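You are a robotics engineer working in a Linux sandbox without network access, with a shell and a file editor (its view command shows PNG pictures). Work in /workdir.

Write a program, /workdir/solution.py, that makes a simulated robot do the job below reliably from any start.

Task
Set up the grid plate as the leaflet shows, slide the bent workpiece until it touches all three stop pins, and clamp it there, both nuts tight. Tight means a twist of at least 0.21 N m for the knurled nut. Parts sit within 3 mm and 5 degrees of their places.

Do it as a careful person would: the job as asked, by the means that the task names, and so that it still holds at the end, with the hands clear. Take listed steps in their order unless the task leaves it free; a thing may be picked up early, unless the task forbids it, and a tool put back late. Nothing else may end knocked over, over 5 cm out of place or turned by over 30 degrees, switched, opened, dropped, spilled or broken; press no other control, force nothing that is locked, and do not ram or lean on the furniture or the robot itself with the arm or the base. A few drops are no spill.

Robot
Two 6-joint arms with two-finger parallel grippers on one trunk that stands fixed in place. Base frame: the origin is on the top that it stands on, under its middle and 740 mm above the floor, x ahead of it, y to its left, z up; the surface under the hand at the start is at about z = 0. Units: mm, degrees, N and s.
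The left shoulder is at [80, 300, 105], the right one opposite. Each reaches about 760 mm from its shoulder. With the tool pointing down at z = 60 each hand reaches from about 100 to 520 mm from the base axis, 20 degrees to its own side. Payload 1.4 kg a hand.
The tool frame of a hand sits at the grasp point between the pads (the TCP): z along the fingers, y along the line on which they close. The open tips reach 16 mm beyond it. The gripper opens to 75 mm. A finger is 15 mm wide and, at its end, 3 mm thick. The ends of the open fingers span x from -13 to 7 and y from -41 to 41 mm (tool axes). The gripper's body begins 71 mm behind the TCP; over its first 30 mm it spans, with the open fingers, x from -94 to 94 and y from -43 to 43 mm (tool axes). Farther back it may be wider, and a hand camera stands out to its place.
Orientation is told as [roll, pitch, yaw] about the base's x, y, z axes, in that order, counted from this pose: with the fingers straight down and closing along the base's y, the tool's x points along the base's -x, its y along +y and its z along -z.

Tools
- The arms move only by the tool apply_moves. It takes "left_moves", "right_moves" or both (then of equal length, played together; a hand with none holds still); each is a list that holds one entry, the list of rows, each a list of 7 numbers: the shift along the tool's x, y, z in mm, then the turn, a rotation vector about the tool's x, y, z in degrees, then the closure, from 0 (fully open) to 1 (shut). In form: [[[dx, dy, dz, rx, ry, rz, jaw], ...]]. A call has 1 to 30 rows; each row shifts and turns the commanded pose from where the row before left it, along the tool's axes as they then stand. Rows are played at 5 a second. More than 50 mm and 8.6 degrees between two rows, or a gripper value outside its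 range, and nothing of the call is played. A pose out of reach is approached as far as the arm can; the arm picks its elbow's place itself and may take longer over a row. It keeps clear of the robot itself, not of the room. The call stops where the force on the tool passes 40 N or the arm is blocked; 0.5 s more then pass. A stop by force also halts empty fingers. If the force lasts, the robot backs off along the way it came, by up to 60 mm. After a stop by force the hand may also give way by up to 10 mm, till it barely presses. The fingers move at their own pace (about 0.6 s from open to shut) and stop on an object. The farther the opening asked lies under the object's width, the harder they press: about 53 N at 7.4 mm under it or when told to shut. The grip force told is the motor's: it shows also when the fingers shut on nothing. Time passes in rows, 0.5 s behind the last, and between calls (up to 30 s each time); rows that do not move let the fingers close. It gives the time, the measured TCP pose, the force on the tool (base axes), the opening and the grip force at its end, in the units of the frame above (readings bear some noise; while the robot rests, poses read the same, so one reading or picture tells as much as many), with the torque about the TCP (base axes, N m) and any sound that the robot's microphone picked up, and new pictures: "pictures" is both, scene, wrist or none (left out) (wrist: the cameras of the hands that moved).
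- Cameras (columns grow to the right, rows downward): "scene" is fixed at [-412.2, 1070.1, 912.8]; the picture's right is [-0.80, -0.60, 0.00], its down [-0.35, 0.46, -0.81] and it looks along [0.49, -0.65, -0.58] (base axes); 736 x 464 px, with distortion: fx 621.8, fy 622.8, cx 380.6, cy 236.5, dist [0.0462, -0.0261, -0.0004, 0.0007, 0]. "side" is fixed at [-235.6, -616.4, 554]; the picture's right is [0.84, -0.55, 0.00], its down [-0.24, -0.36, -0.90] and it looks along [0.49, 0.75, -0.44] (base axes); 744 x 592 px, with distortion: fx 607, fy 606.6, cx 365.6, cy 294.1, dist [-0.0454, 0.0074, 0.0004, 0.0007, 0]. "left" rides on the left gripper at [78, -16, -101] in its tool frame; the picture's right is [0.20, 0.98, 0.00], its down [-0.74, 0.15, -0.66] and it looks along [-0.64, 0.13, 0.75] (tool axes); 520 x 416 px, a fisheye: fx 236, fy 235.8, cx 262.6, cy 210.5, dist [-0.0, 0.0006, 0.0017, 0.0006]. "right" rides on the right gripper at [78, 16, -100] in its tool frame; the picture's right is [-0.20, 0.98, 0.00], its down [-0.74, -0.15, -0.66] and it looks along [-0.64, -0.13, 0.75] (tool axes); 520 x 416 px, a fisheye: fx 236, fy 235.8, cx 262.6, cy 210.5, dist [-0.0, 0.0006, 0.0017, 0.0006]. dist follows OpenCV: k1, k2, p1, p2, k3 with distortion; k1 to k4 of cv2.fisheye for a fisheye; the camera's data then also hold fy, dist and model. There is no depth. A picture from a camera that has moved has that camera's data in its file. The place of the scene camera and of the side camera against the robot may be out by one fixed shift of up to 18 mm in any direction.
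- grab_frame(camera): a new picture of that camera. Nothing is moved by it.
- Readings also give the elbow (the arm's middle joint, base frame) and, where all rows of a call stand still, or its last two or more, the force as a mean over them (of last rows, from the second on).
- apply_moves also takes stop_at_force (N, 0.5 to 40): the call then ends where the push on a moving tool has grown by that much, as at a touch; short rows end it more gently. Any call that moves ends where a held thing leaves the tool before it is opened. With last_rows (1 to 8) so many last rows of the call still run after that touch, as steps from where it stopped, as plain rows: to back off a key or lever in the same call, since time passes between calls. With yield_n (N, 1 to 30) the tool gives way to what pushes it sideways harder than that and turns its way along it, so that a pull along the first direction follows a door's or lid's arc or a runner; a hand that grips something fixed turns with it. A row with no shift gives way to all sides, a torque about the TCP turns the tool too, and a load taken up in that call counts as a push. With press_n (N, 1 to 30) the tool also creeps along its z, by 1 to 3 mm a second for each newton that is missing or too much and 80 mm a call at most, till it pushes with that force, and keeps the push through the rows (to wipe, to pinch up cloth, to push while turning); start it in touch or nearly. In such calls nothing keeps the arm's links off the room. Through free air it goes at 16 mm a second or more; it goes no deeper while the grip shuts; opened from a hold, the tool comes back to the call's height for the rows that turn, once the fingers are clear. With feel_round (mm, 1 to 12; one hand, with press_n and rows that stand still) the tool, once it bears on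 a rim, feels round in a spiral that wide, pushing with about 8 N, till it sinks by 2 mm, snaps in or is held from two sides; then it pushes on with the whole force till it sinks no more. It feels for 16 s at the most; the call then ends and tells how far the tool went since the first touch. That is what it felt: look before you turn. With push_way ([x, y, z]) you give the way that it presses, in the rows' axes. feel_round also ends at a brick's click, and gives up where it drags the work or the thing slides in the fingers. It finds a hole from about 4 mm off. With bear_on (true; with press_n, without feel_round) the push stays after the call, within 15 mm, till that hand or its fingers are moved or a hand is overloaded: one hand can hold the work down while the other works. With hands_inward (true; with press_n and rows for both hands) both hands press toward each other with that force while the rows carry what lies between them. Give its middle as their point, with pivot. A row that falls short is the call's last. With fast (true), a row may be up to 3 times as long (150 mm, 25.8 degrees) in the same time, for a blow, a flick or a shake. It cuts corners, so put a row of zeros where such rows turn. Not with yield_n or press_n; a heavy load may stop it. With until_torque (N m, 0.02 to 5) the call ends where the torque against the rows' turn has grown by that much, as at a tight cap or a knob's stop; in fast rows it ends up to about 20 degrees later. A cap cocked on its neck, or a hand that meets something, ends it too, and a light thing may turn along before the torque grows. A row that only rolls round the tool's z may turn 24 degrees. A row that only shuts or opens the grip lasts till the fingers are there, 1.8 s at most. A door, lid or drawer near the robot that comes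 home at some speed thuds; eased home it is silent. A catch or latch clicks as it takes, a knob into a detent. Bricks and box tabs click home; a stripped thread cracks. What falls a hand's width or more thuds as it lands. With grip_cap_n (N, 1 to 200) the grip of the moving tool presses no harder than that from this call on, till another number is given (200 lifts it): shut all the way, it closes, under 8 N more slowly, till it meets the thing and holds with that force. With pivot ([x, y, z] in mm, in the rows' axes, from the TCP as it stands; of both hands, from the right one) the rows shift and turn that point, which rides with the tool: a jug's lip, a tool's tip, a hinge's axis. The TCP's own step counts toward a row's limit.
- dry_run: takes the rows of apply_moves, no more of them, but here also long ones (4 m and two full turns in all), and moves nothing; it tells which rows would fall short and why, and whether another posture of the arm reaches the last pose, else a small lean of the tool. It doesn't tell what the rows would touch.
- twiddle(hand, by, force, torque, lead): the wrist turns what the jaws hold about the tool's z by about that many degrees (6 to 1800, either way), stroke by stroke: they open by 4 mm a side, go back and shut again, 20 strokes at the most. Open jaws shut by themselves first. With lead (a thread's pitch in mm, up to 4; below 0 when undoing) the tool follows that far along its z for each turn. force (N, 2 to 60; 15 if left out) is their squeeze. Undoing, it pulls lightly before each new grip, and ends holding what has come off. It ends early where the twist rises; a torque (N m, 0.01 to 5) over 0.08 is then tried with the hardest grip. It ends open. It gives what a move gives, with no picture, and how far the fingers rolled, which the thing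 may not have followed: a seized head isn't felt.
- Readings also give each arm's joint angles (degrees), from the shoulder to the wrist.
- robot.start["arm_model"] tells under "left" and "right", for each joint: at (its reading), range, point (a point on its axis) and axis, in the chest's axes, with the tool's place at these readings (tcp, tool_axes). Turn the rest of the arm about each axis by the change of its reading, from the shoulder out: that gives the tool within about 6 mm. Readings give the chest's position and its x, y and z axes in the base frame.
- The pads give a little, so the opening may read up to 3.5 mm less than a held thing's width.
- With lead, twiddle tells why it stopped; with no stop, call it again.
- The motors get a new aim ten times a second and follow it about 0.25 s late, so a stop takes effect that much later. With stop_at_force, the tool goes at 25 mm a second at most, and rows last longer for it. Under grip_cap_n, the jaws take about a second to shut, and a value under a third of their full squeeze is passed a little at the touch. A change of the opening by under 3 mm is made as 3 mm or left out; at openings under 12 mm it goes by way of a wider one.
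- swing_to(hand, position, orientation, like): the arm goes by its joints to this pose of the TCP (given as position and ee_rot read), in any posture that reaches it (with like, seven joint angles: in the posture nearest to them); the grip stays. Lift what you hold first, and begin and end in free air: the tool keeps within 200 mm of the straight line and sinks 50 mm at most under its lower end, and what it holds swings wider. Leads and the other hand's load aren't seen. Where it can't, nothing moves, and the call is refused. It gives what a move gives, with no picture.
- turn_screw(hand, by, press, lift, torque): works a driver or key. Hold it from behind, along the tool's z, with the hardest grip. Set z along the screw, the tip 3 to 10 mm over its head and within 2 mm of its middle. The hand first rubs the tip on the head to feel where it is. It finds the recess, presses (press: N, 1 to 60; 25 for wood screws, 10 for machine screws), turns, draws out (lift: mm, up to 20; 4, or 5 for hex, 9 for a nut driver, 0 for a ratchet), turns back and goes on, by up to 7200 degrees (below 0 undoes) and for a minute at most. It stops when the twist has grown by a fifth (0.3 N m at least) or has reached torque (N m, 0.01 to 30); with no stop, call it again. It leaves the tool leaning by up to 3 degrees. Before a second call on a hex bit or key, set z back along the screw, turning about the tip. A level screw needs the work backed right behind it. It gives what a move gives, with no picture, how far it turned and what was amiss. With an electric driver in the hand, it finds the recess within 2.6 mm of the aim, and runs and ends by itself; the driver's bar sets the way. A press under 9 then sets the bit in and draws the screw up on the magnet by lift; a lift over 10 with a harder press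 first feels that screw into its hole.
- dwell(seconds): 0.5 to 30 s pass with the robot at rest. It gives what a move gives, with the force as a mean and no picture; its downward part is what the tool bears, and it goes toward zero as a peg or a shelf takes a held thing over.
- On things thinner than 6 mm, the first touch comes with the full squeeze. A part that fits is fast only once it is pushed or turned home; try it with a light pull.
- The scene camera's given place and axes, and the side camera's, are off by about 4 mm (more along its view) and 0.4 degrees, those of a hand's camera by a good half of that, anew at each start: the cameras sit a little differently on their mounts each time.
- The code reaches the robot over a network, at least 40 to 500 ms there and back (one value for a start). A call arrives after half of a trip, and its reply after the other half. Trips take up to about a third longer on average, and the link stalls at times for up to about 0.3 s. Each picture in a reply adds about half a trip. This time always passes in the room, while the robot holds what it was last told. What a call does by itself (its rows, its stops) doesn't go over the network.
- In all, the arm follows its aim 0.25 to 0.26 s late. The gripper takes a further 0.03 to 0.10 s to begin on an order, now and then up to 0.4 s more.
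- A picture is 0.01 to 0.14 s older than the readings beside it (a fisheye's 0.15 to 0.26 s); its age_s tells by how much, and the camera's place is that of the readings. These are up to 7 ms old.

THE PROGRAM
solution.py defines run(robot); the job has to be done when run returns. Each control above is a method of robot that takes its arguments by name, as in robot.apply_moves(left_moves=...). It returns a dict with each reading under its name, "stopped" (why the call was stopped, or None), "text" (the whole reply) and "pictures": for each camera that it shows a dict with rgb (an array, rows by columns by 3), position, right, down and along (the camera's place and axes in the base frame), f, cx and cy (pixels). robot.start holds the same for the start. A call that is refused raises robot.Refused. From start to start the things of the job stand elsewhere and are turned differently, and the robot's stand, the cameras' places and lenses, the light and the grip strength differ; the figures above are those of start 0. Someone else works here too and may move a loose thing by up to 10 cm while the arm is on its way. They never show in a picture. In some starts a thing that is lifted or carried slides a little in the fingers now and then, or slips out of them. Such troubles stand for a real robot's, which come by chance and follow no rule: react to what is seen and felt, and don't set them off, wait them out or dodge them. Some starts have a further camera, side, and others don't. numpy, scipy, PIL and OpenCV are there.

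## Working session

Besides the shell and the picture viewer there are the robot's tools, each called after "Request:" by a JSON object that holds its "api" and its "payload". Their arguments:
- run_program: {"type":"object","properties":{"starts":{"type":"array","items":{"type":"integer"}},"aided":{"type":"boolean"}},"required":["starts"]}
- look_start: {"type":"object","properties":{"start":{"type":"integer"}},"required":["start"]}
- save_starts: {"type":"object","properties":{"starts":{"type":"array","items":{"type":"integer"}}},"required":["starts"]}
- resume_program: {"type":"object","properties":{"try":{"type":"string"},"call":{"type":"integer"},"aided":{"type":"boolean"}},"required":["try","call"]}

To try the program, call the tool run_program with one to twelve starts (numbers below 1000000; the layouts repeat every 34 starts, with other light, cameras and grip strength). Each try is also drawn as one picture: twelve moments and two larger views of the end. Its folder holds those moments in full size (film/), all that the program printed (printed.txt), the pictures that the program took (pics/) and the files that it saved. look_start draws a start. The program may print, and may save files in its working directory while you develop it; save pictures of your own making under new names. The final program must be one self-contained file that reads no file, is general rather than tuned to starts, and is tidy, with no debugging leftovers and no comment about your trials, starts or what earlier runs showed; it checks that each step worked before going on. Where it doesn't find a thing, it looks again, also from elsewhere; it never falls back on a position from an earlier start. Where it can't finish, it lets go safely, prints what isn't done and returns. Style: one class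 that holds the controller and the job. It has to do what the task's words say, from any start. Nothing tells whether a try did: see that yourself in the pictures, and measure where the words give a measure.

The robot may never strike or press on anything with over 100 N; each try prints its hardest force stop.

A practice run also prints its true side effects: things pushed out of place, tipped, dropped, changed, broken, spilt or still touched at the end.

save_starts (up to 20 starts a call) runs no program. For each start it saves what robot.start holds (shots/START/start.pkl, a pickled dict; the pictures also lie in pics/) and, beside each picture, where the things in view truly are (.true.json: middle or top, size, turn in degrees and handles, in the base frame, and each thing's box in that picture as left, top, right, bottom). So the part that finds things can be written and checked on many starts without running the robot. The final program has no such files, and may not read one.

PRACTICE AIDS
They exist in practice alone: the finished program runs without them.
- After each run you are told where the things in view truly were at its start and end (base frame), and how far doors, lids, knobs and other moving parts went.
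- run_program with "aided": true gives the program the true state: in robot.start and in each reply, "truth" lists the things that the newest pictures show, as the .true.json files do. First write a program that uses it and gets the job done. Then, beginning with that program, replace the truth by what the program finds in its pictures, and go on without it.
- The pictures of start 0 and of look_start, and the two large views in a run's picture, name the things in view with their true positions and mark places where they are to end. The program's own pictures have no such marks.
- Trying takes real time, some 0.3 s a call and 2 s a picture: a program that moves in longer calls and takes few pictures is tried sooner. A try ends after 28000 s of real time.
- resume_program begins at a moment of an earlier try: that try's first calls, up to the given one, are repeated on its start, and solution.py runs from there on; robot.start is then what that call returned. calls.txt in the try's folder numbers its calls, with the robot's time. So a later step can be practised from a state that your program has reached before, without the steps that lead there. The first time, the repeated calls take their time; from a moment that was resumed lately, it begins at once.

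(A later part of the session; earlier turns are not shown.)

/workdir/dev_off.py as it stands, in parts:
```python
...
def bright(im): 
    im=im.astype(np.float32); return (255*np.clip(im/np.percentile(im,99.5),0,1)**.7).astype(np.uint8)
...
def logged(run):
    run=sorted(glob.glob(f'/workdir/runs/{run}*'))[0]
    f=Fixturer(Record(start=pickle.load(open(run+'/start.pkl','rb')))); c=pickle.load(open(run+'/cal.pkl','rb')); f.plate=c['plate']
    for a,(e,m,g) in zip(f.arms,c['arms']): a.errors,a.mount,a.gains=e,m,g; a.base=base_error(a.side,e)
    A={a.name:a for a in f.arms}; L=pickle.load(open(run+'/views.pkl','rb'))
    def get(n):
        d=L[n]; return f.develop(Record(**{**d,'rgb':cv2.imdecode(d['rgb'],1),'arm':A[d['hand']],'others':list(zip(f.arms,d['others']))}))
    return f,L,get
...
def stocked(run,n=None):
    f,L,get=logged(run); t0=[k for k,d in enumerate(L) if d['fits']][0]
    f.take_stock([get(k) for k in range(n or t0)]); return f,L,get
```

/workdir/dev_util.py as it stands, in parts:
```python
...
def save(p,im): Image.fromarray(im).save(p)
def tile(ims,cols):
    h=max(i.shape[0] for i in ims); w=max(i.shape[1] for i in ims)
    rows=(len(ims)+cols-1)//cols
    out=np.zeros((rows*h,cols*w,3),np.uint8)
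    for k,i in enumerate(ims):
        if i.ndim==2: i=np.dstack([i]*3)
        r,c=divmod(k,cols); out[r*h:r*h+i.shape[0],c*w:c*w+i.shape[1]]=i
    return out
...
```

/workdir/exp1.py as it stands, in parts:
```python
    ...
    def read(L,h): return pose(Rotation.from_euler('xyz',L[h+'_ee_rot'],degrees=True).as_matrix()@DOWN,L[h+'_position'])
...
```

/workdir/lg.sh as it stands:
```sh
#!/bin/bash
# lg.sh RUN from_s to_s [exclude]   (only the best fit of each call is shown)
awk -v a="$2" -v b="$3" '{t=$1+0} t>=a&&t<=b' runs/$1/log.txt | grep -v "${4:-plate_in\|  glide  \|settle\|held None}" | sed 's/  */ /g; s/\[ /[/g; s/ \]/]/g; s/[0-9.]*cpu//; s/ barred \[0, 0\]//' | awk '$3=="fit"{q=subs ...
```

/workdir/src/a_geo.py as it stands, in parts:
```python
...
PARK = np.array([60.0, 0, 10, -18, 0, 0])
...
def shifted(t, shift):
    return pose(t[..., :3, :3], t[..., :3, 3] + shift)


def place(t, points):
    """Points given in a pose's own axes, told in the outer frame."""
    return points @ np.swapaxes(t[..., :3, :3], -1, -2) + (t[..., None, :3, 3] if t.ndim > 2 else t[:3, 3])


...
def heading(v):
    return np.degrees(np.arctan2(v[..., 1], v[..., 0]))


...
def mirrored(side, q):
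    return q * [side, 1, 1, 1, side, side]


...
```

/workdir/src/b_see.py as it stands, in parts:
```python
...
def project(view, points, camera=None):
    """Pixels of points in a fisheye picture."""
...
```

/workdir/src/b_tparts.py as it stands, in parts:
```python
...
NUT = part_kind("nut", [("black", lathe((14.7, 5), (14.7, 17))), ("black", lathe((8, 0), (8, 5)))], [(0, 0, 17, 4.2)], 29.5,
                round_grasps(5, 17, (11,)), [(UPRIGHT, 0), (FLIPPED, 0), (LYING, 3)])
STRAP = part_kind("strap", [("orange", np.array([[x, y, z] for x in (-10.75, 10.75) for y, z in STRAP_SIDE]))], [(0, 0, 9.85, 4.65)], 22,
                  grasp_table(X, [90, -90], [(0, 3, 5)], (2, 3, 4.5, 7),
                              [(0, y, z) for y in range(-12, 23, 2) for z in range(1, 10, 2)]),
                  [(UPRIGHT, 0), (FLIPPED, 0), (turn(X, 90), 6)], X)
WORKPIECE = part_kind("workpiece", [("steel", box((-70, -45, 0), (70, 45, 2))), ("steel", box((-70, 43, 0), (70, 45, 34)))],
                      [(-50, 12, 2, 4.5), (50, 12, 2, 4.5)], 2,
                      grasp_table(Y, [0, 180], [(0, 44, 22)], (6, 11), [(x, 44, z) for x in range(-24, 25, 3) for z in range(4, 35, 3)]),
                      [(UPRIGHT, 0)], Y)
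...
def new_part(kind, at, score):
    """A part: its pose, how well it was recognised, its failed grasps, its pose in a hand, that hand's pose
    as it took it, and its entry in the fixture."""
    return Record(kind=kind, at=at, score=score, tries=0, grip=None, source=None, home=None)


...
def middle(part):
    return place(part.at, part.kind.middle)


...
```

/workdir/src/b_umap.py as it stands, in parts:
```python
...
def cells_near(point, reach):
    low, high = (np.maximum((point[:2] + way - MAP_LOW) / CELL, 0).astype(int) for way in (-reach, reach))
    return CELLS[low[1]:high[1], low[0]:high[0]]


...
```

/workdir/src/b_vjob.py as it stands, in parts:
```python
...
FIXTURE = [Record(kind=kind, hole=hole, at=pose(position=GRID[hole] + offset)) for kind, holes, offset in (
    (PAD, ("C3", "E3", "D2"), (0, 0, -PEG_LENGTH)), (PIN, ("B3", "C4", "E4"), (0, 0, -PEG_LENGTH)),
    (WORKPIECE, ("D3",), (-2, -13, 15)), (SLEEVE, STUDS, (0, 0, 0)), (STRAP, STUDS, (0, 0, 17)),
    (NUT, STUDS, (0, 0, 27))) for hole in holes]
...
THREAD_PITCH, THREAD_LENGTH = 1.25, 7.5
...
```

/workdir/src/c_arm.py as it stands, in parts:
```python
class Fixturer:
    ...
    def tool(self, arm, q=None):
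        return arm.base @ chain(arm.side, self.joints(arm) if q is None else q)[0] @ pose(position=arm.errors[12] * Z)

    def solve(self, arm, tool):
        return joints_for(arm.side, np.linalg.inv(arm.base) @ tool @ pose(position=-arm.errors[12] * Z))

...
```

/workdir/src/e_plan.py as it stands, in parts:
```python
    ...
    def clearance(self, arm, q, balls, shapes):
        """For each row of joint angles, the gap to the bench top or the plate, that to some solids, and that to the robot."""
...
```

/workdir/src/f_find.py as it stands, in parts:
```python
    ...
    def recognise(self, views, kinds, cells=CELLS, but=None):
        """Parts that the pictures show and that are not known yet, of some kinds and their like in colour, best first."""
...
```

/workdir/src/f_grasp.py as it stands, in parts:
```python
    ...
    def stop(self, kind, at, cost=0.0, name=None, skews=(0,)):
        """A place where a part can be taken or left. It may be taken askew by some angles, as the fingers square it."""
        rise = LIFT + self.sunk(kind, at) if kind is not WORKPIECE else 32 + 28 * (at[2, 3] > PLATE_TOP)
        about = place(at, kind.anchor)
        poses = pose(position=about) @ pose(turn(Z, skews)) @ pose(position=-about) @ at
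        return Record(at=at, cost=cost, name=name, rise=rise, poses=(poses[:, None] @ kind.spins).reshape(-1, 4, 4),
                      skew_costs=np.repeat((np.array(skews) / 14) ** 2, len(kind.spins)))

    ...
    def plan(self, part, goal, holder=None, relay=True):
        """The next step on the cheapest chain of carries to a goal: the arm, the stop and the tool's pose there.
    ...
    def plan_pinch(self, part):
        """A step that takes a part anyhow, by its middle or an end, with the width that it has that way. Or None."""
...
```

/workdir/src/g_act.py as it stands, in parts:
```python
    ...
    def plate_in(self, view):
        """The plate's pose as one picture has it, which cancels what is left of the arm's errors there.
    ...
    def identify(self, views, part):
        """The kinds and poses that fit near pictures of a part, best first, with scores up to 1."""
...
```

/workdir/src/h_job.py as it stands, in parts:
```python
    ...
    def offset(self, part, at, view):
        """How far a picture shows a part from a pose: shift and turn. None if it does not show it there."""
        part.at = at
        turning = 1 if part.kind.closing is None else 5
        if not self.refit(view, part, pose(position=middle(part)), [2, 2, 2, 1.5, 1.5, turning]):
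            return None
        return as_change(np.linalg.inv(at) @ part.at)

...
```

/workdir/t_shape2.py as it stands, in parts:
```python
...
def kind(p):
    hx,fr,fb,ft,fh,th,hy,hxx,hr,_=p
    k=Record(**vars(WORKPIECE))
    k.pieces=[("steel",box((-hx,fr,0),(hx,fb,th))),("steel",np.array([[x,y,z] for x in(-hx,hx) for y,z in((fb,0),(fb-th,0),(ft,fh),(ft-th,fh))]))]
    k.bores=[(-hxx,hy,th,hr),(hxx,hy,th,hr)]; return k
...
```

```bash
cd /workdir && cat > tmp/t_143.py <<'EOF'
exec(open('/workdir/dev_off.py').read())
f,L,get=stocked('036_start143')
f.parts=[p for p in f.parts if p.kind is NUT and p.score>.5]
def desc(g): return f"{g.kind.name} {g.score:.2f} {middle(g)} t{np.degrees(np.arccos(np.clip(g.at[2,2],-1,1))):.0f} y{heading(g.at[:3,0]):.0f}"
for n in (66,71,72,73):
    r=f.recognise([get(n)],[STRAP],cells_near(np.array([-18,-215,0.]),150)); print(n,[desc(g) for g in r])
p=r[0]; f.parts.append(p)
g=f.identify([get(71)],p); print([desc(x) for x in g]); p.at=g[0].at
f.permitted=lambda arm,q: np.ones(len(q),bool)
e=[e for e in FIXTURE if e.kind is STRAP][1]
for a in f.arms: a.q=mirrored(a.side,PARK)
s=f.plan(p,f.stop(STRAP,f.plate@e.at,name=e.hole))
for s in (s,f.plan_pinch(p)):
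    print(s and (s.arm.name,s.cost,s.tool[:3,2],f.solve(s.arm,s.tool), f.clearance(s.arm,f.solve(s.arm,s.tool)[None],STRAP.hand,[]).T))
EOF
python tmp/t_143.py; W=230 ./lg.sh 036_start31 222 720 | grep -v "settle\|glide" | head -70
```

```text
66 ['strap 0.69 [  68.14 -214.29    4.93] t0 y60']
71 ['strap 0.70 [  66.48 -217.8     4.93] t180 y-120']
72 ['strap 0.67 [  68.74 -217.11    4.93] t0 y60']
73 ['strap 0.71 [  65.01 -215.67    4.93] t180 y-120']
['strap 0.91 [  69.46 -219.1     5.07] t0 y63', 'strap 0.86 [  68.26 -218.59    5.04] t179 y-117']
('right', np.float64(13.886313249702853), array([ 0.34, -0.17, -0.93]), array([118.25, -14.77,  60.22, -27.21, -11.44,  32.64]), array([[  1.71,    inf, -16.83]]))
('left', np.float64(6.51052507931665), array([-0.  , -0.69, -0.72]), array([-90.06,  28.58,  11.4 , -83.85,  -0.82,   0.87]), array([[ 1.5 ,   inf, 16.14]]))
224s #95 identify [28] pad 0.78 [140.1 234.5 7.5] t180 y180 | pad 0.66 [138.5 230. 12.8] t90 y-105 
235s #146 plan pad None barred [39, 11] 
235s #207 PINCH pad left cost 4.9 w 24 toolz [-0.2 0.5 -0.9] y [1. -0. -0.2] q [-54. 11. 41. -22. 7. -37.] 
268s #209 fit v29 pad q=1.00 [1. -1. -0.7 -0.1 0.4 0. -0.2] at [141.1 233.5 6.8]
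274s #214 grasp True w 25.4 [7.3 -5.8 -1.1]
275s #216 plan pad held left cost 3.8 stop None [120. 100. 29.] axis [0. 0. -1.] toolz [-0.1 -0.5 -0.9] q [-32. -24. 69. -57. -29. 93.] skew 12 barred [55, 55] 
284s #219 fit v30 pad q=0.97 [0.4 1.2 0.3 -2.1 1.3 0.3 -0.4] at [118.2 105. 18.2]
288s #223 put None grip [7.7 -4.6 -0.7]
291s #225 ASIDE [123.6 115.2 68.5]
294s #227 identify [31] pad 0.75 [118.4 100. 7.5] t180 y-180 | pad 0.57 [111.3 102.7 21.5] t0 y0 
304s #231 plan pad right cost 23.8 stop None [118.3 100. 29.] axis [0. -0. -1.] toolz [0. 0.8 -0.6] q [76. 5. 50. -107. 12. 7.] skew 0 barred [57, 55] 
311s #233 fit v32 pad q=0.87 [-1.1 0.1 -2.1 -0.3 0.3 0.1 0.] at [117.3 100.1 5.5]
317s #238 grasp True w 24.4 [-13.5 0. 0.8]
318s #239 plan pad held right cost 15.5 stop None [230.8 -218.6 12.8] axis [-0.5 0.9 0.] toolz [-0.3 0.5 -0.8] q [-7. 14. 41. -31. 28. -47.] skew 0 barred [57, 55] 
330s #242 fit v33 pad q=0.86 [0.4 -0.7 -1.3 2.2 0.5 1.2 0.3] at [216.9 -200.8 15.4]
330s #242 PUT FAILED None grip [-20.2 -1.6 9.2]
330s #242 plan pad held right cost 16.6 stop None [158.6 49.2 12.8] axis [-0.9 0.5 0.] toolz [-0.5 0.3 -0.8] q [53. 26. 19. -42. 37. -82.] skew 0 barred [57, 55] 
340s #244 fit v34 pad q=0.76 [0.4 -0.1 -1.6 0.4 0.7 0.6 0.6] at [141.5 58.5 25.5]
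345s #248 put None grip [-23. -2. 12.8]
359s #253 identify [35] pad 0.31 [152. 49.6 15.9] t116 y1 
365s #255 identify [35, 36] 
365s #255 recognise [35, 36] pad 0.63 [159.5 47.4 12.8] t90 y-165 
369s #257 identify [37] pad 0.76 [160.2 47.4 14.5] t61 y-157 | pad 0.68 [161.3 46.9 12.8] t90 y-88 
374s #259 identify [37, 38] pad 0.67 [161. 46.6 13.4] t56 y-161 | pad 0.60 [160.6 46.8 13.8] t44 y170 
374s #260 plan pad left cost 10.6 stop None [178.2 51.5 1.4] axis [-0.8 -0.2 0.6] toolz [0.2 0. -1.] q [-79. 7. 34. -40. 10. -84.] skew 0 barred [57, 55] 
388s #262 fit v39 pad q=0.70 [-1.4 -0.9 0. 0.1 -0.3 1.2 -0.3] at [159.6 45.7 13.4]
392s #265 grasp True w 24.4 [17.1 0. 27.]
394s #266 plan pad held left cost 3.4 stop D2 [266.5 179.8 8.] axis [0. 0. 1.] toolz [0.5 0.5 -0.7] q [-47. 2. 38. -37. 44. 93.] skew 0 barred [57, 55] 
403s #269 fit v40 pad q=0.56 [0.4 0. 0.6 0. 7.3 -0.1 -0.2] at [263.6 184.6 59.4]
412s #276 SEAT pad 1 lean 45 (-0.7,-1.8>-10.6)
412s #276 put D2 grip [17.1 0. 27.]
415s #279 fit v41 pad q=0.55 [0. -0.7 0.7 -0.7 0.1 0. 0.2] at [265.1 178.1 29.9]
415s #279 offset 41 [1. -0. 0.7 -0.1 -0.7 0.]
415s #279 sits pad
415s #279 === installed pad D2
418s #281 identify [42] pin 0.81 [468.3 187. 35.] t0 y0 | pin 0.44 [484.8 192.9 7.9] t90 y-150 
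418s #281 plan pin left cost 5.5 stop None [468.5 187. 0.] axis [-0. 0. 1.] toolz [0.1 -0. -1.] q [-14. 46. -29. -23. -0. -1.] skew 0 barred [57, 55] 
424s #283 fit v43 pin q=0.85 [1.5 -0.1 2.5 -0.1 0.4 0. -0.2] at [469.8 187. 37.5]
428s #286 grasp True w 14.9 [2.1 0. 39.6]
430s #287 plan pin held left cost 0.3 stop B3 [306.8 259.7 8.] axis [0. 0. 1.] toolz [0.1 -0.1 -1.] q [-11. 6. 26. -36. -6. -49.] skew 0 barred [57, 55] 
433s #289 fit v44 pin q=0.97 [0.6 0.1 0.8 -0.7 -0.2 0.1 -0.3] at [307.3 259. 72.2]
444s #299 SEAT pin 2 lean 7 (0.2,0.2>0.3) (-0.7,0.4>-10.4)
444s #299 put B3 grip [2.6 0.6 40.5]
447s #302 fit v45 pin q=0.71 [-0.2 0.1 -0.3 -0.2 -0.8 -0. -0.] at [306.9 259.4 43.]
447s #302 offset 45 [-0. 0.3 -0.3 0.8 -0.2 -0.]
447s #302 sits pin
447s #302 === installed pin B3
451s #304 identify [46] pin 0.81 [479.3 410.4 35.] t0 y-0 | pin 0.46 [496.6 405.6 7.9] t90 y-7 
451s #304 plan pin left cost 5.2 stop None [479.2 410.2 0.] axis [0. 0. 1.] toolz [0.2 0.1 -1.] q [14. 40. -19. -35. 0. 1.] skew 0 barred [57, 55] 
454s #306 fit v47 pin q=0.95 [0.3 -0.3 -0.3 -0.2 -0.2 -0. 0.] at [479.6 410.1 34.7]
459s #309 grasp True w 14.9 [5.4 -0. 33.8]
461s #310 plan pin held left cost 0.2 stop C4 [346.7 219.5 8.] axis [0. 0. 1.] toolz [0.2 -0.1 -1.] q [-14. 11. 23. -47. -0. -1.] skew 0 barred [57, 55] 
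464s #312 fit v48 pin q=0.93 [-0.3 0.2 -0.4 -0.4 -0.1 0. 0.3] at [346.6 218.3 72.9]
469s #317 SEAT pin 1 lean 14 (-0.3,0.3>-11.6)
469s #317 put C4 grip [5. 0.4 33.4]
472s #320 fit v49 pin q=0.82 [0. -0.2 -0. -0.1 -0.3 -0. 0.] at [346.5 219.3 43.5]
472s #320 offset 49 [0.3 0.2 -0. 0.3 -0.1 -0.]
472s #320 sits pin
472s #320 === installed pin C4
486s #324 identify [50] pin 0.80 [144.7 346.5 35.] t0 y0 | pin 0.56 [150.2 370.1 7.9] t90 y-104 
502s #376 plan pin None barred [107, 55] 
502s #380 PINCH pin left cost 4.2 w 14 toolz [-0.4 -0.2 -0.9] y [-0.3 0.9 0.] q [21. 12. 37. -20. 1. -1.] 
518s #382 fit v51 pin q=0.98 [-0.5 2.4 1. 0.1 -0. -0. 0.2] at [144.2 348.9 36.]
521s #384 grasp True w 14.9 [-8.6 0.3 30.7]
522s #385 plan pin held left cost 2.0 stop A1 [227. 300. 8.] axis [0. 0. 1.] toolz [-0.2 -0.4 -0.9] q [25. 14. 31. -22. -17. 38.] skew 0 barred [110, 55] 
526s #387 fit v52 pin q=0.65 [-3.5 -0. -1.1 -0.8 -6. -0.6 0.] at [224.8 299.9 72.8]
526s #387 PUT FAILED A1 grip [-15.3 0.8 28.5]
526s #387 plan pin held left cost 2.1 stop A3 [307. 299.7 8.] axis [0. 0. 1.] toolz [-0.1 -0.6 -0.8] q [24. 25. 19. -23. -28. 51.] skew 1 barred [110, 55] 
530s #389 fit v53 pin q=0.65 [-0.7 0.1 -0.5 -0.2 -2.4 -0.1 0.] at [306.8 301.4 72.]
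572s #425 SEAT FAILED pin 10 lean 37 (0.1,-0.2>-1.0) (-2.3,-0.4>-0.8) (0.1,-2.1>-1.1) (1.4,1.6>-1.0) (-3.9,-0.7>-1.5) (3.1,-1.4>-1.2) (-0.4,3.2>-1.0) (-2.5,-3.0>-1.0) (4.7,0.8>-1.0) (-4.7,1.0>-1.0)
```

```bash
cd /workdir && W=230 ./lg.sh 036_start31 515 722 | grep -v "settle\|glide" | cut -c1-200 | head -40; python show.py 036_start31 51 52 53 54 55 56 57 58
```

```text
518s #382 fit v51 pin q=0.98 [-0.5 2.4 1. 0.1 -0. -0. 0.2] at [144.2 348.9 36.]
521s #384 grasp True w 14.9 [-8.6 0.3 30.7]
522s #385 plan pin held left cost 2.0 stop A1 [227. 300. 8.] axis [0. 0. 1.] toolz [-0.2 -0.4 -0.9] q [25. 14. 31. -22. -17. 38.] skew 0 barred [110, 55] 
526s #387 fit v52 pin q=0.65 [-3.5 -0. -1.1 -0.8 -6. -0.6 0.] at [224.8 299.9 72.8]
526s #387 PUT FAILED A1 grip [-15.3 0.8 28.5]
526s #387 plan pin held left cost 2.1 stop A3 [307. 299.7 8.] axis [0. 0. 1.] toolz [-0.1 -0.6 -0.8] q [24. 25. 19. -23. -28. 51.] skew 1 barred [110, 55] 
530s #389 fit v53 pin q=0.65 [-0.7 0.1 -0.5 -0.2 -2.4 -0.1 0.] at [306.8 301.4 72.]
572s #425 SEAT FAILED pin 10 lean 37 (0.1,-0.2>-1.0) (-2.3,-0.4>-0.8) (0.1,-2.1>-1.1) (1.4,1.6>-1.0) (-3.9,-0.7>-1.5) (3.1,-1.4>-1.2) (-0.4,3.2>-1.0) (-2.5,-3.0>-1.0) (4.7,0.8>-1.0) (-4.7,1.0>-1.0)
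572s #425 PUT FAILED A3 grip [-17.2 1. 27.4]
572s #425 plan pin held left cost 4.2 stop A5 [387. 299.4 8.] axis [0. 0. 1.] toolz [0.1 -0.6 -0.8] q [22. 31. 10. -29. -35. 70.] skew 1 barred [110, 55] 
574s #427 fit v54 pin q=0.60 [0.3 -0. -0.1 -0.1 -0. -0.1 0.1] at [386.4 301.1 73.8]
619s #466 SEAT FAILED pin 10 lean 37 (0.1,-0.2>-1.1) (-0.8,1.0>-1.3) (0.1,-1.4>-1.1) (3.6,2.8>-1.2) (-4.2,-0.7>-1.4) (3.8,-1.2>-1.4) (-0.9,2.7>-1.2) (-2.3,-2.3>-1.8) (4.8,1.2>-1.1) (-5.0,1.2>-1.6)
619s #466 PUT FAILED A5 grip [-16.9 1. 27.2]
619s #466 plan pin held left cost 1.9 stop D5 [386.5 179.4 8.] axis [0. 0. 1.] toolz [0.2 0.6 -0.8] q [-39. 36. 3. -26. 35. -72.] skew 1 barred [110, 55] 
629s #469 fit v55 pin q=0.65 [0. 0. -0.1 0.2 0.6 0.2 0.] at [385.1 179.4 78.3]
676s #510 SEAT FAILED pin 10 lean 36 (0.2,-0.5>-1.0) (-1.3,0.3>-0.7) (0.1,-2.2>-0.7) (1.3,1.3>-0.6) (-4.1,-0.7>-0.4) (4.0,-1.1>-0.9) (-1.1,3.1>-0.9) (-2.7,-2.8>-0.7) (5.3,0.5>-0.8) (-6.2,1.0>-0.4)
676s #510 PUT FAILED D5 grip [-16.6 0.9 27.4]
676s #511 apply_moves | left hand out of reach, approached as far as the arm can: row 21 (row 21: joint 4 at its end (1 is at the shoulder); short by 5.0 mm and 3.0 degrees) left joints allow a turn a
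681s #511 GO FAILED left [21.8 5.7 28.8 -5.7 1.5 -1.2] [12.2 7.7 24.1 -8.8 6.6 -12.8]
688s #514 ASIDE [186.6 357.4 80.]
690s #516 identify [56] pin 0.80 [177.2 361.2 35.] t0 y0 | pin 0.41 [191.6 352.4 7.9] t90 y155 
690s #517 plan pin left cost 5.3 stop None [177.1 361. 0.] axis [0. 0. 1.] toolz [-0. -0. -1.] q [10. -17. 49. -31. 0. -55.] skew 0 barred [110, 55] 
696s #519 fit v57 pin q=0.89 [-0.3 -0. -0.6 -0.1 -0.2 0. -0.] at [176.9 361.2 34.4]
701s #522 grasp True w 14.9 [0.2 -0. 41.6]
702s #523 plan pin held left cost 0.1 stop E4 [346.4 139.5 8.] axis [0. 0. 1.] toolz [-0. 0. -1.] q [-27. 30. -5. -24. -0. -3.] skew 0 barred [110, 55] 
707s #525 fit v58 pin q=0.72 [-1.7 0.3 -0.7 -0.6 0.8 0. -0.1] at [342.8 138.9 73.2]
715s #532 SEAT pin 1 lean 1 (1.9,-0.3>-10.0)
715s #532 put E4 grip [-0.9 0.7 41.]
719s #535 fit v59 pin q=0.81 [0.1 -0.2 0. -0.4 -1.1 0. 0.] at [347. 139. 43.5]
719s #535 offset 59 [0.3 0.3 -0. 0.6 -0.2 -0.]
719s #535 sits pin
719s #535 === installed pin E4
```

View /workdir/tmp/a.png

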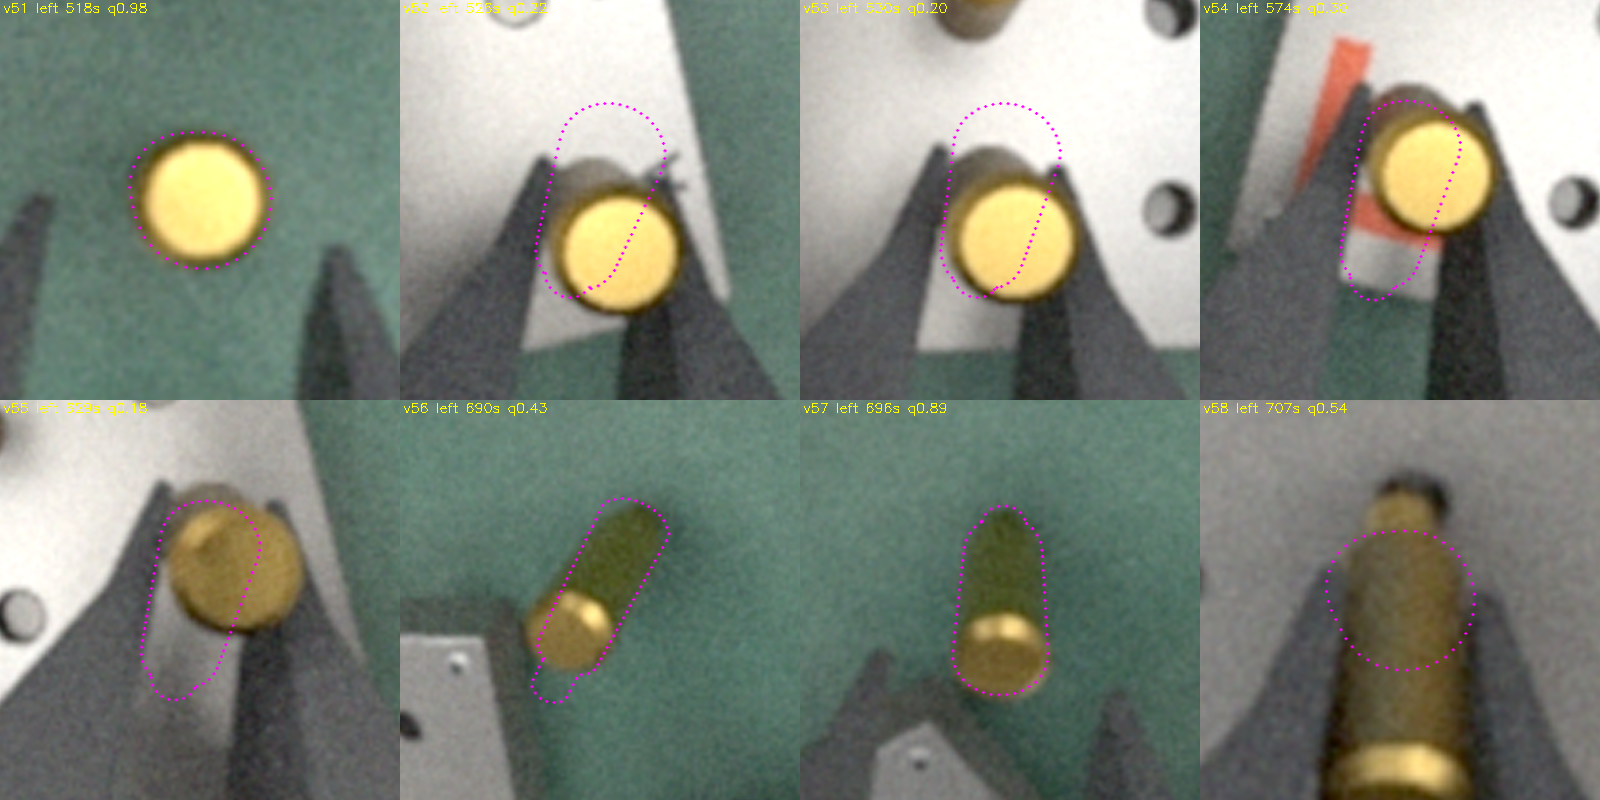

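```bash
cd /workdir && head -c 600 shots/0/pics/000_scene.true.json; echo; for r in 034_start5 035_start34 036_start32 036_start60 036_start63 035_start22 035_start28 035_start53 034_start15; do echo "== $r"; grep -B2 "SEAT.* strap" runs/$r/log.txt | grep -v "^--" | cut -c1-170; grep -A12 "SEAT strap" runs/$r/log.txt | grep offset | cut -c1-100; done
```

```text
{"time_s": 0.0, "things": [{"name": "rest pad", "centre": [460.0, 477.0, 15.0], "size": [26.0, 26.0, 29.0], "yaw": -156.0, "tilt": 0, "foot_top_z": [0.0, 29.0], "box": [214, 295, 228, 310]}, {"name": "rest pad", "centre": [392.0, 191.0, 15.0], "size": [26.0, 26.0, 29.0], "yaw": 142.0, "tilt": 0, "foot_top_z": [0.0, 29.0], "box": [327, 242, 339, 256]}, {"name": "rest pad", "centre": [393.0, 279.0, 15.0], "size": [26.0, 26.0, 29.0], "yaw": 138.0, "tilt": 0, "foot_top_z": [0.0, 29.0], "box": [302, 260, 314, 275]}, {"name": "stop pin", "centre": [277.0, 598.0, 28.0], "size": [16.0, 16.0, 56.0], "y
== 034_start5
485s #276   glide  [-0.3  0.3  0.9] F [ 0.  -0.2  0.2] w 21.1
487s #277   glide  [1.1 0.1 3.1] F [ 1.8 -0.1  6.5] w 21.1
487s #277 SEAT strap 1 lean 8 (0.4,-0.6>-10.6)
525s #307   glide  [-0.1 -0.2 -0.7] F [-0.2 -0.3  0.2] w 21.3
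526s #308   glide  [0.4 0.2 2.1] F [1.2 0.6 4.4] w 21.3
526s #308 SEAT strap 3 lean 0 (-0.6,0.3>-0.9) (-0.5,0.4>-0.9) (-0.4,-0.9>-12.7)
490s #280   offset 62 [ 0.7 -0.5  0.7  0.8  0.2 -1.1]
530s #311   offset 66 [ 0.3 -0.6  0.2  0.8 -0.1 -0.2]
== 035_start34
561s #297   glide  [ 0.8  0.3 -0.2] F [0.7 0.7 1.4] w 21.1
563s #298   glide  [ 0.9 -0.2  4.2] F [ 1.4 -2.5  5.8] w 21.1
563s #298 SEAT strap 1 lean 8 (0.1,-0.2>-12.2)
603s #320   glide  [0.1 1.8 0.7] F [ 0.7 -0.3 -0.6] w 21.1
605s #321   glide  [0.5 0.3 2.7] F [0.7 4.2 3. ] w 21.1
605s #321 SEAT strap 1 lean 2 (0.2,0.1>-10.0)
566s #301   offset 66 [-0.7 -0.1  1.2  0.5 -0.3  0.3]
608s #324   offset 71 [ 0.6 -0.3  1.2  0.5  0.3  0.1]
== 036_start32
679s #386   glide  [ 0.4  0.6 -0.7] F [-0.9  1.7  1.1] w 21.2
681s #387   glide  [ 0.8 -0.1  2.4] F [1.7 0.2 5.6] w 21.2
681s #387 SEAT strap 1 lean 4 (-0.3,0.0>-12.6)
764s #426   glide  [ 0.9 -0.3 -1.9] F [3.9 1.4 1.8] w 21.2
765s #427   glide  [ 0.2 -0.2  3.2] F [ 0.5 -0.1  3.8] w 21.2
765s #427 SEAT strap 1 lean 9 (0.3,-0.0>-13.3)
684s #390   offset 71 [-0.4 -0.9  1.2  0.4  0.1 -0.1]
769s #430   offset 79 [ 0.6  0.2  1.1 -0.1  0.2  0.2]
== 036_start60
569s #293   glide  [ 1.1  0.4 -2.5] F [0.7 3.8 0.3] w 21.2
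570s #294   glide  [0.3 0.1 3.4] F [-0.2  3.3  4.2] w 21.2
570s #294 SEAT strap 4 lean 9 (0.1,0.3>0.1) (-0.7,0.8>0.9) (-0.3,-0.8>0.9) (1.5,1.8>-14.1)
601s #313   glide  [0.4 0.5 0.3] F [1.9 2.1 0.7] w 21.2
603s #314   glide  [ 0.2 -0.1  3.7] F [1.2 1.9 3.1] w 21.2
603s #314 SEAT strap 1 lean 8 (-0.0,-0.3>-11.7)
574s #297   offset 66 [-0.4 -0.   0.9  0.5 -0.1  0.2]
607s #317   offset 70 [ 0.7 -0.1  0.7  0.6 -0.6  0.3]
== 036_start63
580s #277   glide  [0.3 0.1 1.3] F [ 1.5 -1.   1.6] w 21.2
582s #278   glide  [0.2 0.2 1.4] F [2.1 2.5 4.2] w 21.2
582s #278 SEAT strap 1 lean 1 (0.1,-0.2>-10.3)
616s #301   glide  [0.5 0.5 0.9] F [2.3 2.  0. ] w 21.1
618s #302   glide  [0.4 0.3 3.3] F [-0.6  1.6  2.9] w 21.1
618s #302 SEAT strap 2 lean 1 (-0.3,0.2>-0.0) (-0.3,1.2>-11.1)
585s #281   offset 66 [-0.4 -0.5  0.1  0.7 -0.1 -0.2]
621s #305   offset 70 [ 0.1  0.8  0.3  0.3 -0.3 -0.5]
== 035_start22
546s #289   glide  [0.4 0.6 0.3] F [2.7 3.4 1.9] w 21.1
548s #290   glide  [0.6 0.8 3.7] F [0.6 1.4 4.2] w 21.1
548s #290 SEAT strap 1 lean 15 (0.1,0.0>-11.7)
594s #312   glide  [0.4 1.  1.5] F [0.5 0.6 0.7] w 21.1
596s #313   glide  [1.  1.5 5. ] F [-0.8  1.6  5.9] w 21.1
596s #313 SEAT strap 1 lean 21 (0.1,0.1>-9.5)
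551s #293   offset 67 [-0.   0.7  1.8 -0.5  0.2 -0.3]
600s #316   offset 72 [-1.1  0.9  1.2  0.6  0.7 -0.2]
== 035_start28
754s #336   glide  [0.4 0.1 0.2] F [0.1 0.7 1.4] w 21.2
756s #337   glide  [ 0.8 -0.2  2.8] F [ 1.  -0.4  4.2] w 21.2
756s #337 SEAT strap 1 lean 8 (0.4,-0.2>-11.0)
799s #355   glide  [-0.5 -0.2 -1.8] F [-3.1  0.8 -0.5] w 21.2
801s #356   glide  [0.4 0.3 2.6] F [ 2.6 -3.1  6.2] w 21.2
801s #356 SEAT strap 1 lean 7 (0.5,-0.0>-13.8)
760s #340   offset 75 [0.8 0.  0.9 0.  0.5 0.2]
805s #359   offset 79 [-0.  -0.6  0.4  0.6  0.7  0.6]
== 035_start53
519s #307   glide  [-0.4  0.4 -1.2] F [-0.2  0.   1.6] w 21.2
521s #308   glide  [-0.5  0.6  4.9] F [0.9 7.8 6.9] w 21.2
521s #308 SEAT strap 1 lean 9 (0.8,0.8>-12.8)
556s #327   glide  [-0.1  0.  -0.6] F [1.  1.2 1.4] w 21.2
558s #328   glide  [0.6 1.  4.6] F [0.3 1.1 4.9] w 21.2
558s #328 SEAT strap 1 lean 9 (0.1,0.1>-11.4)
524s #311   offset 64 [ 0.9  0.3  1.7 -1.2 -0.2  1.2]
561s #331   offset 69 [-0.2  0.4  2.2 -0.9 -0.   0.9]
== 034_start15
622s #307   glide  [ 0.2  1.8 -0.1] F [-2.4  0.1  3.4] w 21.3
624s #308   glide  [-0.2 -0.2  3.3] F [-0.9 -0.5  2.9] w 21.3
624s #308 SEAT strap 1 lean 33 (0.2,0.2>-12.0)
655s #326   glide  [1.1 0.3 0.1] F [0.7 0.5 1.7] w 21.3
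657s #327   glide  [-0.1 -0.3  2.8] F [0.  0.1 3.6] w 21.3
657s #327 SEAT strap 1 lean 8 (0.2,-0.1>-12.0)
628s #311   offset 71 [-1.1  0.6  0.4  0.6  0.8  0.8]
661s #330   offset 75 [ 0.6  0.  -0.6  1.2 -0.   0.2]
```

```bash
cd /workdir && cat > tmp/t_strap.py <<'EOF'
exec(open('/workdir/dev_off.py').read())
f,L,get=logged(sys.argv[1]); ims=[]
for n in map(int,sys.argv[2:]):
    v=get(n); f.parts=[]
    for e in FIXTURE:
        p=new_part(e.kind,f.plate@shifted(e.at,THREAD_LENGTH*Z*(e.kind is NUT)),1); p.home=e; f.parts.append(p)
    pl=f.plate_in(v); out=[]
    for p in f.parts:
        if p.kind in (STRAP,WORKPIECE):
            o=f.offset(p,pl@p.home.at,v); out.append(f'{p.kind.name} {p.home.hole} '+str(o if o is None else o[[0,1,2,5]].round(1)))
    print(n,L[n]['t'],pl is not f.plate,*out)
    a=np.linspace(-110,110,440); uv=project(v,place(pl,np.stack(np.broadcast_arrays(a[None,:],-a[:,None]-20,24.),-1))).astype(np.float32)
    ims.append(bright(cv2.remap(v.rgb,uv,None,cv2.INTER_CUBIC)))
save('/workdir/tmp/a.png',tile(ims,min(4,len(ims))))
EOF
python tmp/t_strap.py 036_start32 53 71 79 83 87 88 89 92
```

```text
53 496.2 True workpiece D3 [-0.6  0.7 -1.   0.1] strap C1 None strap E1 None
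71 684.5 True workpiece D3 [ 0.6  0.1 -0.   1.2] strap C1 [-0.4 -0.5  0.3 -0.1] strap E1 None
79 768.9 True workpiece D3 [ 0.3  0.4 -0.4  0.5] strap C1 [-0.6 -0.3  0.3 -0.5] strap E1 [0.5 0.4 0.4 0.2]
83 807.3 True workpiece D3 [ 0.6  0.1 -0.   1.1] strap C1 [-0.6 -0.5  0.2 -0.2] strap E1 [ 0.8  0.2  0.5 -0.6]
87 850.5 True workpiece D3 [ 0.5  0.4 -0.5  0.7] strap C1 [-0.5 -0.6  0.3 -0.7] strap E1 [0.6 0.4 0.4 0.3]
88 854.7 True workpiece D3 [ 0.3 -0.6 -0.8  0.9] strap C1 [ 0.6 -0.5  0.7  2.2] strap E1 [ 0.9 -0.  -0.2 -0.8]
89 859.6 True workpiece D3 [1.  0.6 1.2 1.5] strap C1 [-0.4 -0.5  0.4 -0.1] strap E1 [0.8 0.2 0.5 0.6]
92 889.2 True workpiece D3 [-0.9  0.9 -0.4  0.5] strap C1 [-0.3  1.1  0.6  2.8] strap E1 [ 0.  -0.5 -0.   0.3]
```

View /workdir/tmp/a.png

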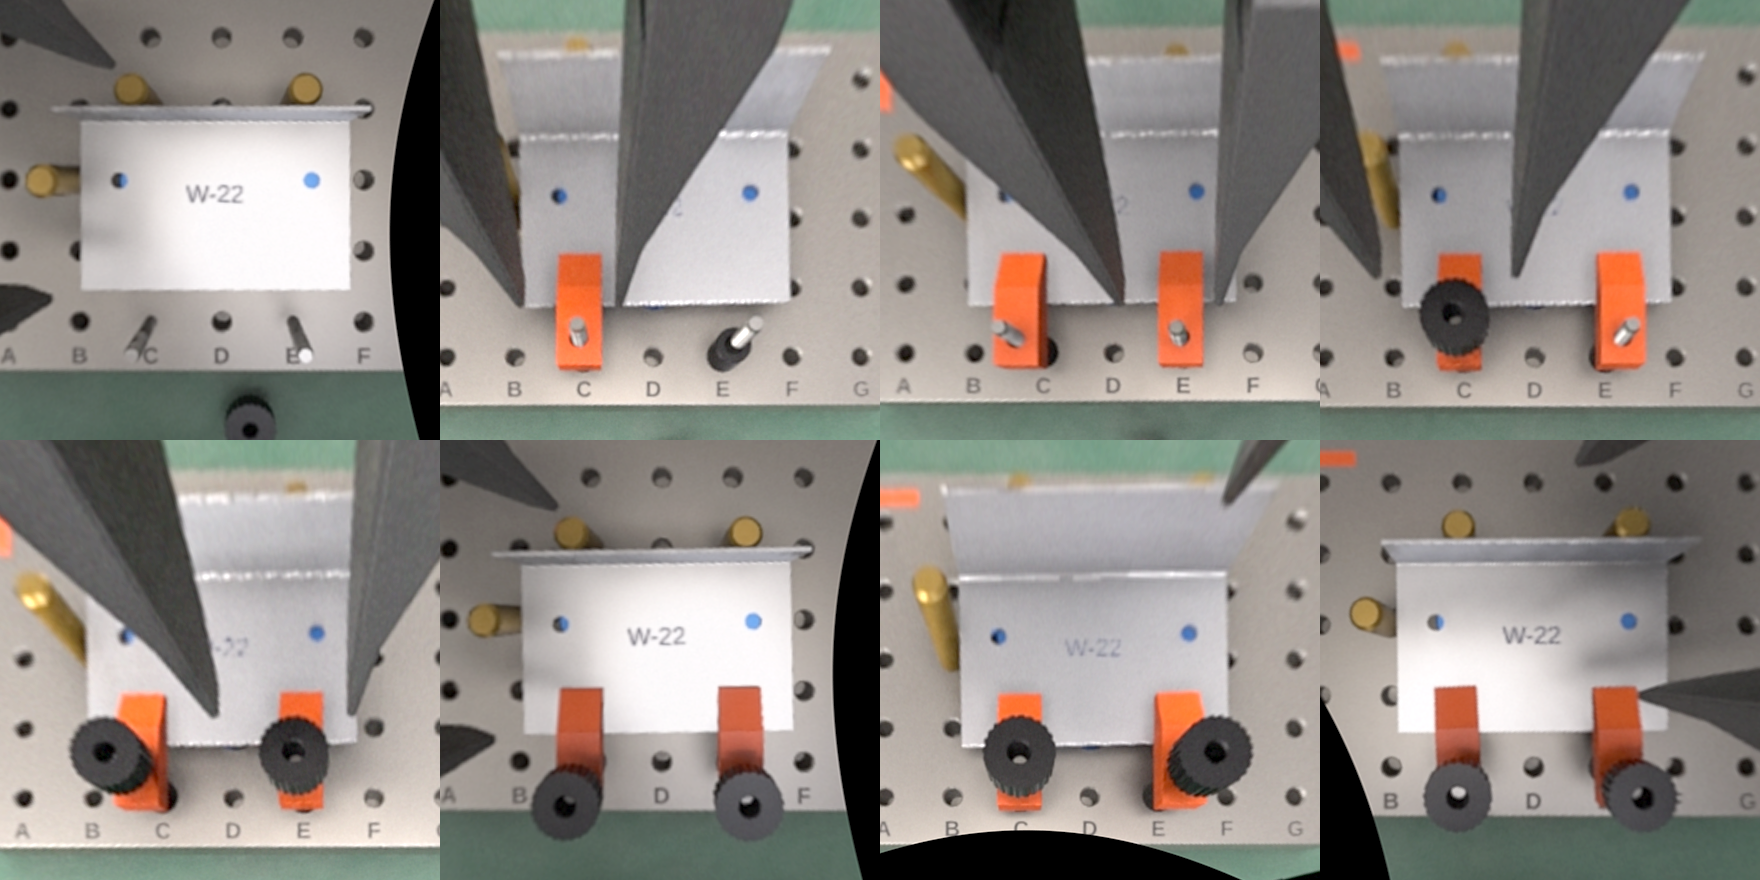

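```bash
cd /workdir && cat dev_run.py src/z_run.py src/b_vjob.py; cat src/d_cal.py
```

```text
def run(robot):
    global F
    F=f=Fixturer(Spy(robot)); t=time.process_time()
    try: f.run()
    except Exception:
        import traceback; log('CRASH',traceback.format_exc()); print('CRASH',traceback.format_exc()[-300:])
    finally:
        dump(f); import resource; log('END cpu',round(time.process_time()-t),'rss',resource.getrusage(0).ru_maxrss//1024,'views',len(VIEWS))


def run(robot):
    Fixturer(robot).run()


# The leaflet: each part, the hole that it goes to, and its place from there in the plate's frame.
FIXTURE = [Record(kind=kind, hole=hole, at=pose(position=GRID[hole] + offset)) for kind, holes, offset in (
    (PAD, ("C3", "E3", "D2"), (0, 0, -PEG_LENGTH)), (PIN, ("B3", "C4", "E4"), (0, 0, -PEG_LENGTH)),
    (WORKPIECE, ("D3",), (-2, -13, 15)), (SLEEVE, STUDS, (0, 0, 0)), (STRAP, STUDS, (0, 0, 17)),
    (NUT, STUDS, (0, 0, 27))) for hole in holes]
OFF_THE_PINS, TOUCH, DRAG = np.array([8.0, -9, 0]), 0.5, 75.0
THREAD_PITCH, THREAD_LENGTH = 1.25, 7.5
# The last joint is a spring: trailing its aim by TIGHT_LAG it twists with about 0.45 N m, by LEAST_LAG with 0.3 N m.
TIGHT_LAG, LEAST_LAG = 3.5, 2.5

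    # ---- Calibration

    def camera(self, arm, q, slack, errors=None):
        errors = arm.errors if errors is None else errors
        tool = base_error(arm.side, errors) @ chain(arm.side, q + joint_errors(errors, q, slack))[0]
        return tool @ nudge([0, 0, errors[12], *errors[9:12]]) @ arm.mount

    def develop(self, view):
        """Adds to a picture its colours, the camera's pose and the mask of what the hand leaves in sight."""
        arm = view.arm
        logs = np.log(view.rgb * arm.gains + 4, dtype=np.float32)
        soft = np.log(cv2.GaussianBlur(view.rgb * arm.gains, (0, 0), 1.1) + 4)
        view.light, view.hue = logs.mean(2), soft[..., ::2] - soft[..., 1:2]
        view.mat = np.linalg.norm(view.hue - MAT_HUE, axis=-1) < 0.17
        view.grey = (np.linalg.norm(view.hue, axis=-1) < 0.22) & ~view.mat
        view.tints, view.camera = {}, nudge([0, 0, 0, *arm.errors[9:12]]) @ arm.mount
        rows, columns = np.indices(view.mat.shape)
        view.lit = (np.hypot(columns - view.lens[2], rows - view.lens[3]) < 254) & (np.minimum(rows, columns) > 1)
        view.free = view.lit & ~cover(view, hand_pieces(view.width), 3)
        view.camera = self.camera(arm, view.q, view.slack)
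        view.mat_light = np.median(view.light[view.mat & view.free]) if (view.mat & view.free).sum() > 500 else np.log(70)
        return view

    def learn_camera(self, arm, views):
        """Finds a camera's colour cast from the hand's grey, and its true place from the open fingers."""
        mean = np.mean([view.rgb for view in views], 0).astype(np.float32)
        grey = mean[370:410, 230:290].mean((0, 1))
        arm.gains = grey.mean() / grey
        image = cv2.GaussianBlur(np.sqrt(mean * arm.gains), (0, 0), 0.7)
        image = image.mean(2) + 2 * np.abs(image[..., 1] - image[..., 0])
        half, depth = views[0].width / 2, np.arange(2, 32, 2.0)
        edges = [np.c_[6.15 + 0 * depth, half + 3.05 + 0.143 * depth + 0.0015 * depth ** 2, 16 - depth],
                 np.linspace([4.7, half, 16], [-2, half, 16], 5),
                 np.linspace([6.15, half + 1.1, 16], [6.15, half + 2, 16], 3),
                 np.c_[-3.5 - 1.4 * depth, half + 0 * depth, 16 - 1.593 * depth - 0.011 * depth ** 2]]
        points, normals = [], []
        for sign in (1, -1):
            inner = project(views[0], np.array([0, sign * (half + 5), -8]), arm.mount)
            for edge in edges:
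                pixels = project(views[0], edge * [1, sign, 1], arm.mount)
                normal = unit(np.gradient(pixels, axis=0)[:, ::-1] * [1, -1])
                points.append(edge * [1, sign, 1])
                normals.append(normal * np.sign((pixels.mean(0) - inner) @ normal.mean(0)))
        points, normals, shift = np.vstack(points), np.vstack(normals), np.zeros(3)
        for reach in (14, 8, 5, 3, 2, 2):
            pixels = project(views[0], points - shift, arm.mount)
            along = np.arange(-reach - 1, reach + 1.1, 0.5)
            profile = sample(image, pixels[:, None] + normals[:, None] * along[:, None])
            rise = profile[:, 4:] - profile[:, :-4]
            best = np.clip(rise.argmax(1), 1, rise.shape[1] - 2)
            around = np.take_along_axis(rise, best[:, None] + [-1, 0, 1], 1).T
            seen = pixels + normals * (along[best + 2] + 0.5 * peak_offset(*around))[:, None]
            weight = np.clip(around[1] / 1.5, 0, 1) * (around[1] > 0.4)
            shift = least_squares(
                lambda x: np.r_[weight * ((project(views[0], points - x, arm.mount) - seen) * normals).sum(1), 0.05 * x],
                shift, loss="cauchy", f_scale=max(0.4, reach / 4)).x
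        arm.mount = shifted(arm.mount, shift)

    def add_sighting(self, view, fix):
        """Calibrates anew with the fit of the plate's holes in one more picture."""
        spread = 0.3 ** 2 * np.linalg.inv(fix.jacobian.T @ fix.jacobian) + np.diag([0.8] * 3 + [0.22] * 3) ** 2
        view.arm.sightings.append(Record(q=view.q, slack=view.slack, pivot=fix.pivot, camera=fix.camera,
                                         weight=np.linalg.cholesky(np.linalg.inv(spread)).T))
        self.calibrate()
        view.camera = self.camera(view.arm, view.q, view.slack)

    def calibrate(self):
        """Fits both arms' errors and the plate's place to all sightings of the plate."""
        def plate_at(x):
            return pose(turn(Z, x[2]), [x[0], x[1], PLATE_TOP])

        def misses(x):
            out = []
            for arm, errors in zip(self.arms, x[3:].reshape(2, -1)):
                out.append((errors - ERROR_MEAN) / ERROR_SPREAD)
                if arm.sightings:
                    q, slack, pivot, camera, weight = stacks[arm.name]
                    holes = shifted(plate_at(x), -HOLE_DEPTH_SEEN * Z) @ pivot
                    seen = self.camera(arm, q, slack, errors) @ np.linalg.inv(camera) @ pivot
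                    out.append(np.einsum("nij,nj->ni", weight, as_change(np.linalg.inv(holes) @ seen)).ravel())
            return np.concatenate(out)

        stacks = {arm.name: [np.array([getattr(s, key) for s in arm.sightings])
                             for key in ("q", "slack", "pivot", "camera", "weight")] for arm in self.arms}
        guess = np.concatenate([self.plate[:2, 3], [heading(self.plate[:3, 0])], *[arm.errors for arm in self.arms]])
        fit = least_squares(misses, guess, loss="soft_l1", f_scale=2.5, ftol=1e-4)
        self.plate = plate_at(fit.x)
        for arm, errors in zip(self.arms, fit.x[3:].reshape(2, -1)):
            arm.errors, arm.base = errors, base_error(arm.side, errors)

    def sight_plate(self, view):
        """Uses a picture for the calibration if it shows enough of the plate to name its holes. Tells whether it does."""
        arm = view.arm
        view.camera = self.camera(arm, view.q, view.slack)
        expected = None if self.plate is None else np.linalg.inv(self.plate) @ view.camera
        fix = arm.sightings and find_holes(view, expected, 0.004) or lock_lattice(view)
        names = name_holes(view, fix) if fix else []
        if expected is not None:
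            names = [(score - bool(arm.sightings) * np.linalg.norm((expected @ np.linalg.inv(camera))[:3, 3]) / 5, camera)
                     for score, camera in names if np.trace(camera[:3, :3].T @ expected[:3, :3]) > 2.7]
        names.sort(key=lambda entry: -entry[0])
        if len(names) < 2 or names[0][0] < max(0 if arm.sightings else 12, names[1][0] + 6):
            return False
        fix = track_holes(view, names[0][1], HOLES, (4, 3))
        if fix is None or len(fix.holes) < 7 or fix.miss > 0.7:
            return False
        if self.plate is None:
            self.plate = view.camera @ np.linalg.inv(fix.camera)
        self.add_sighting(view, fix)
        return True
```

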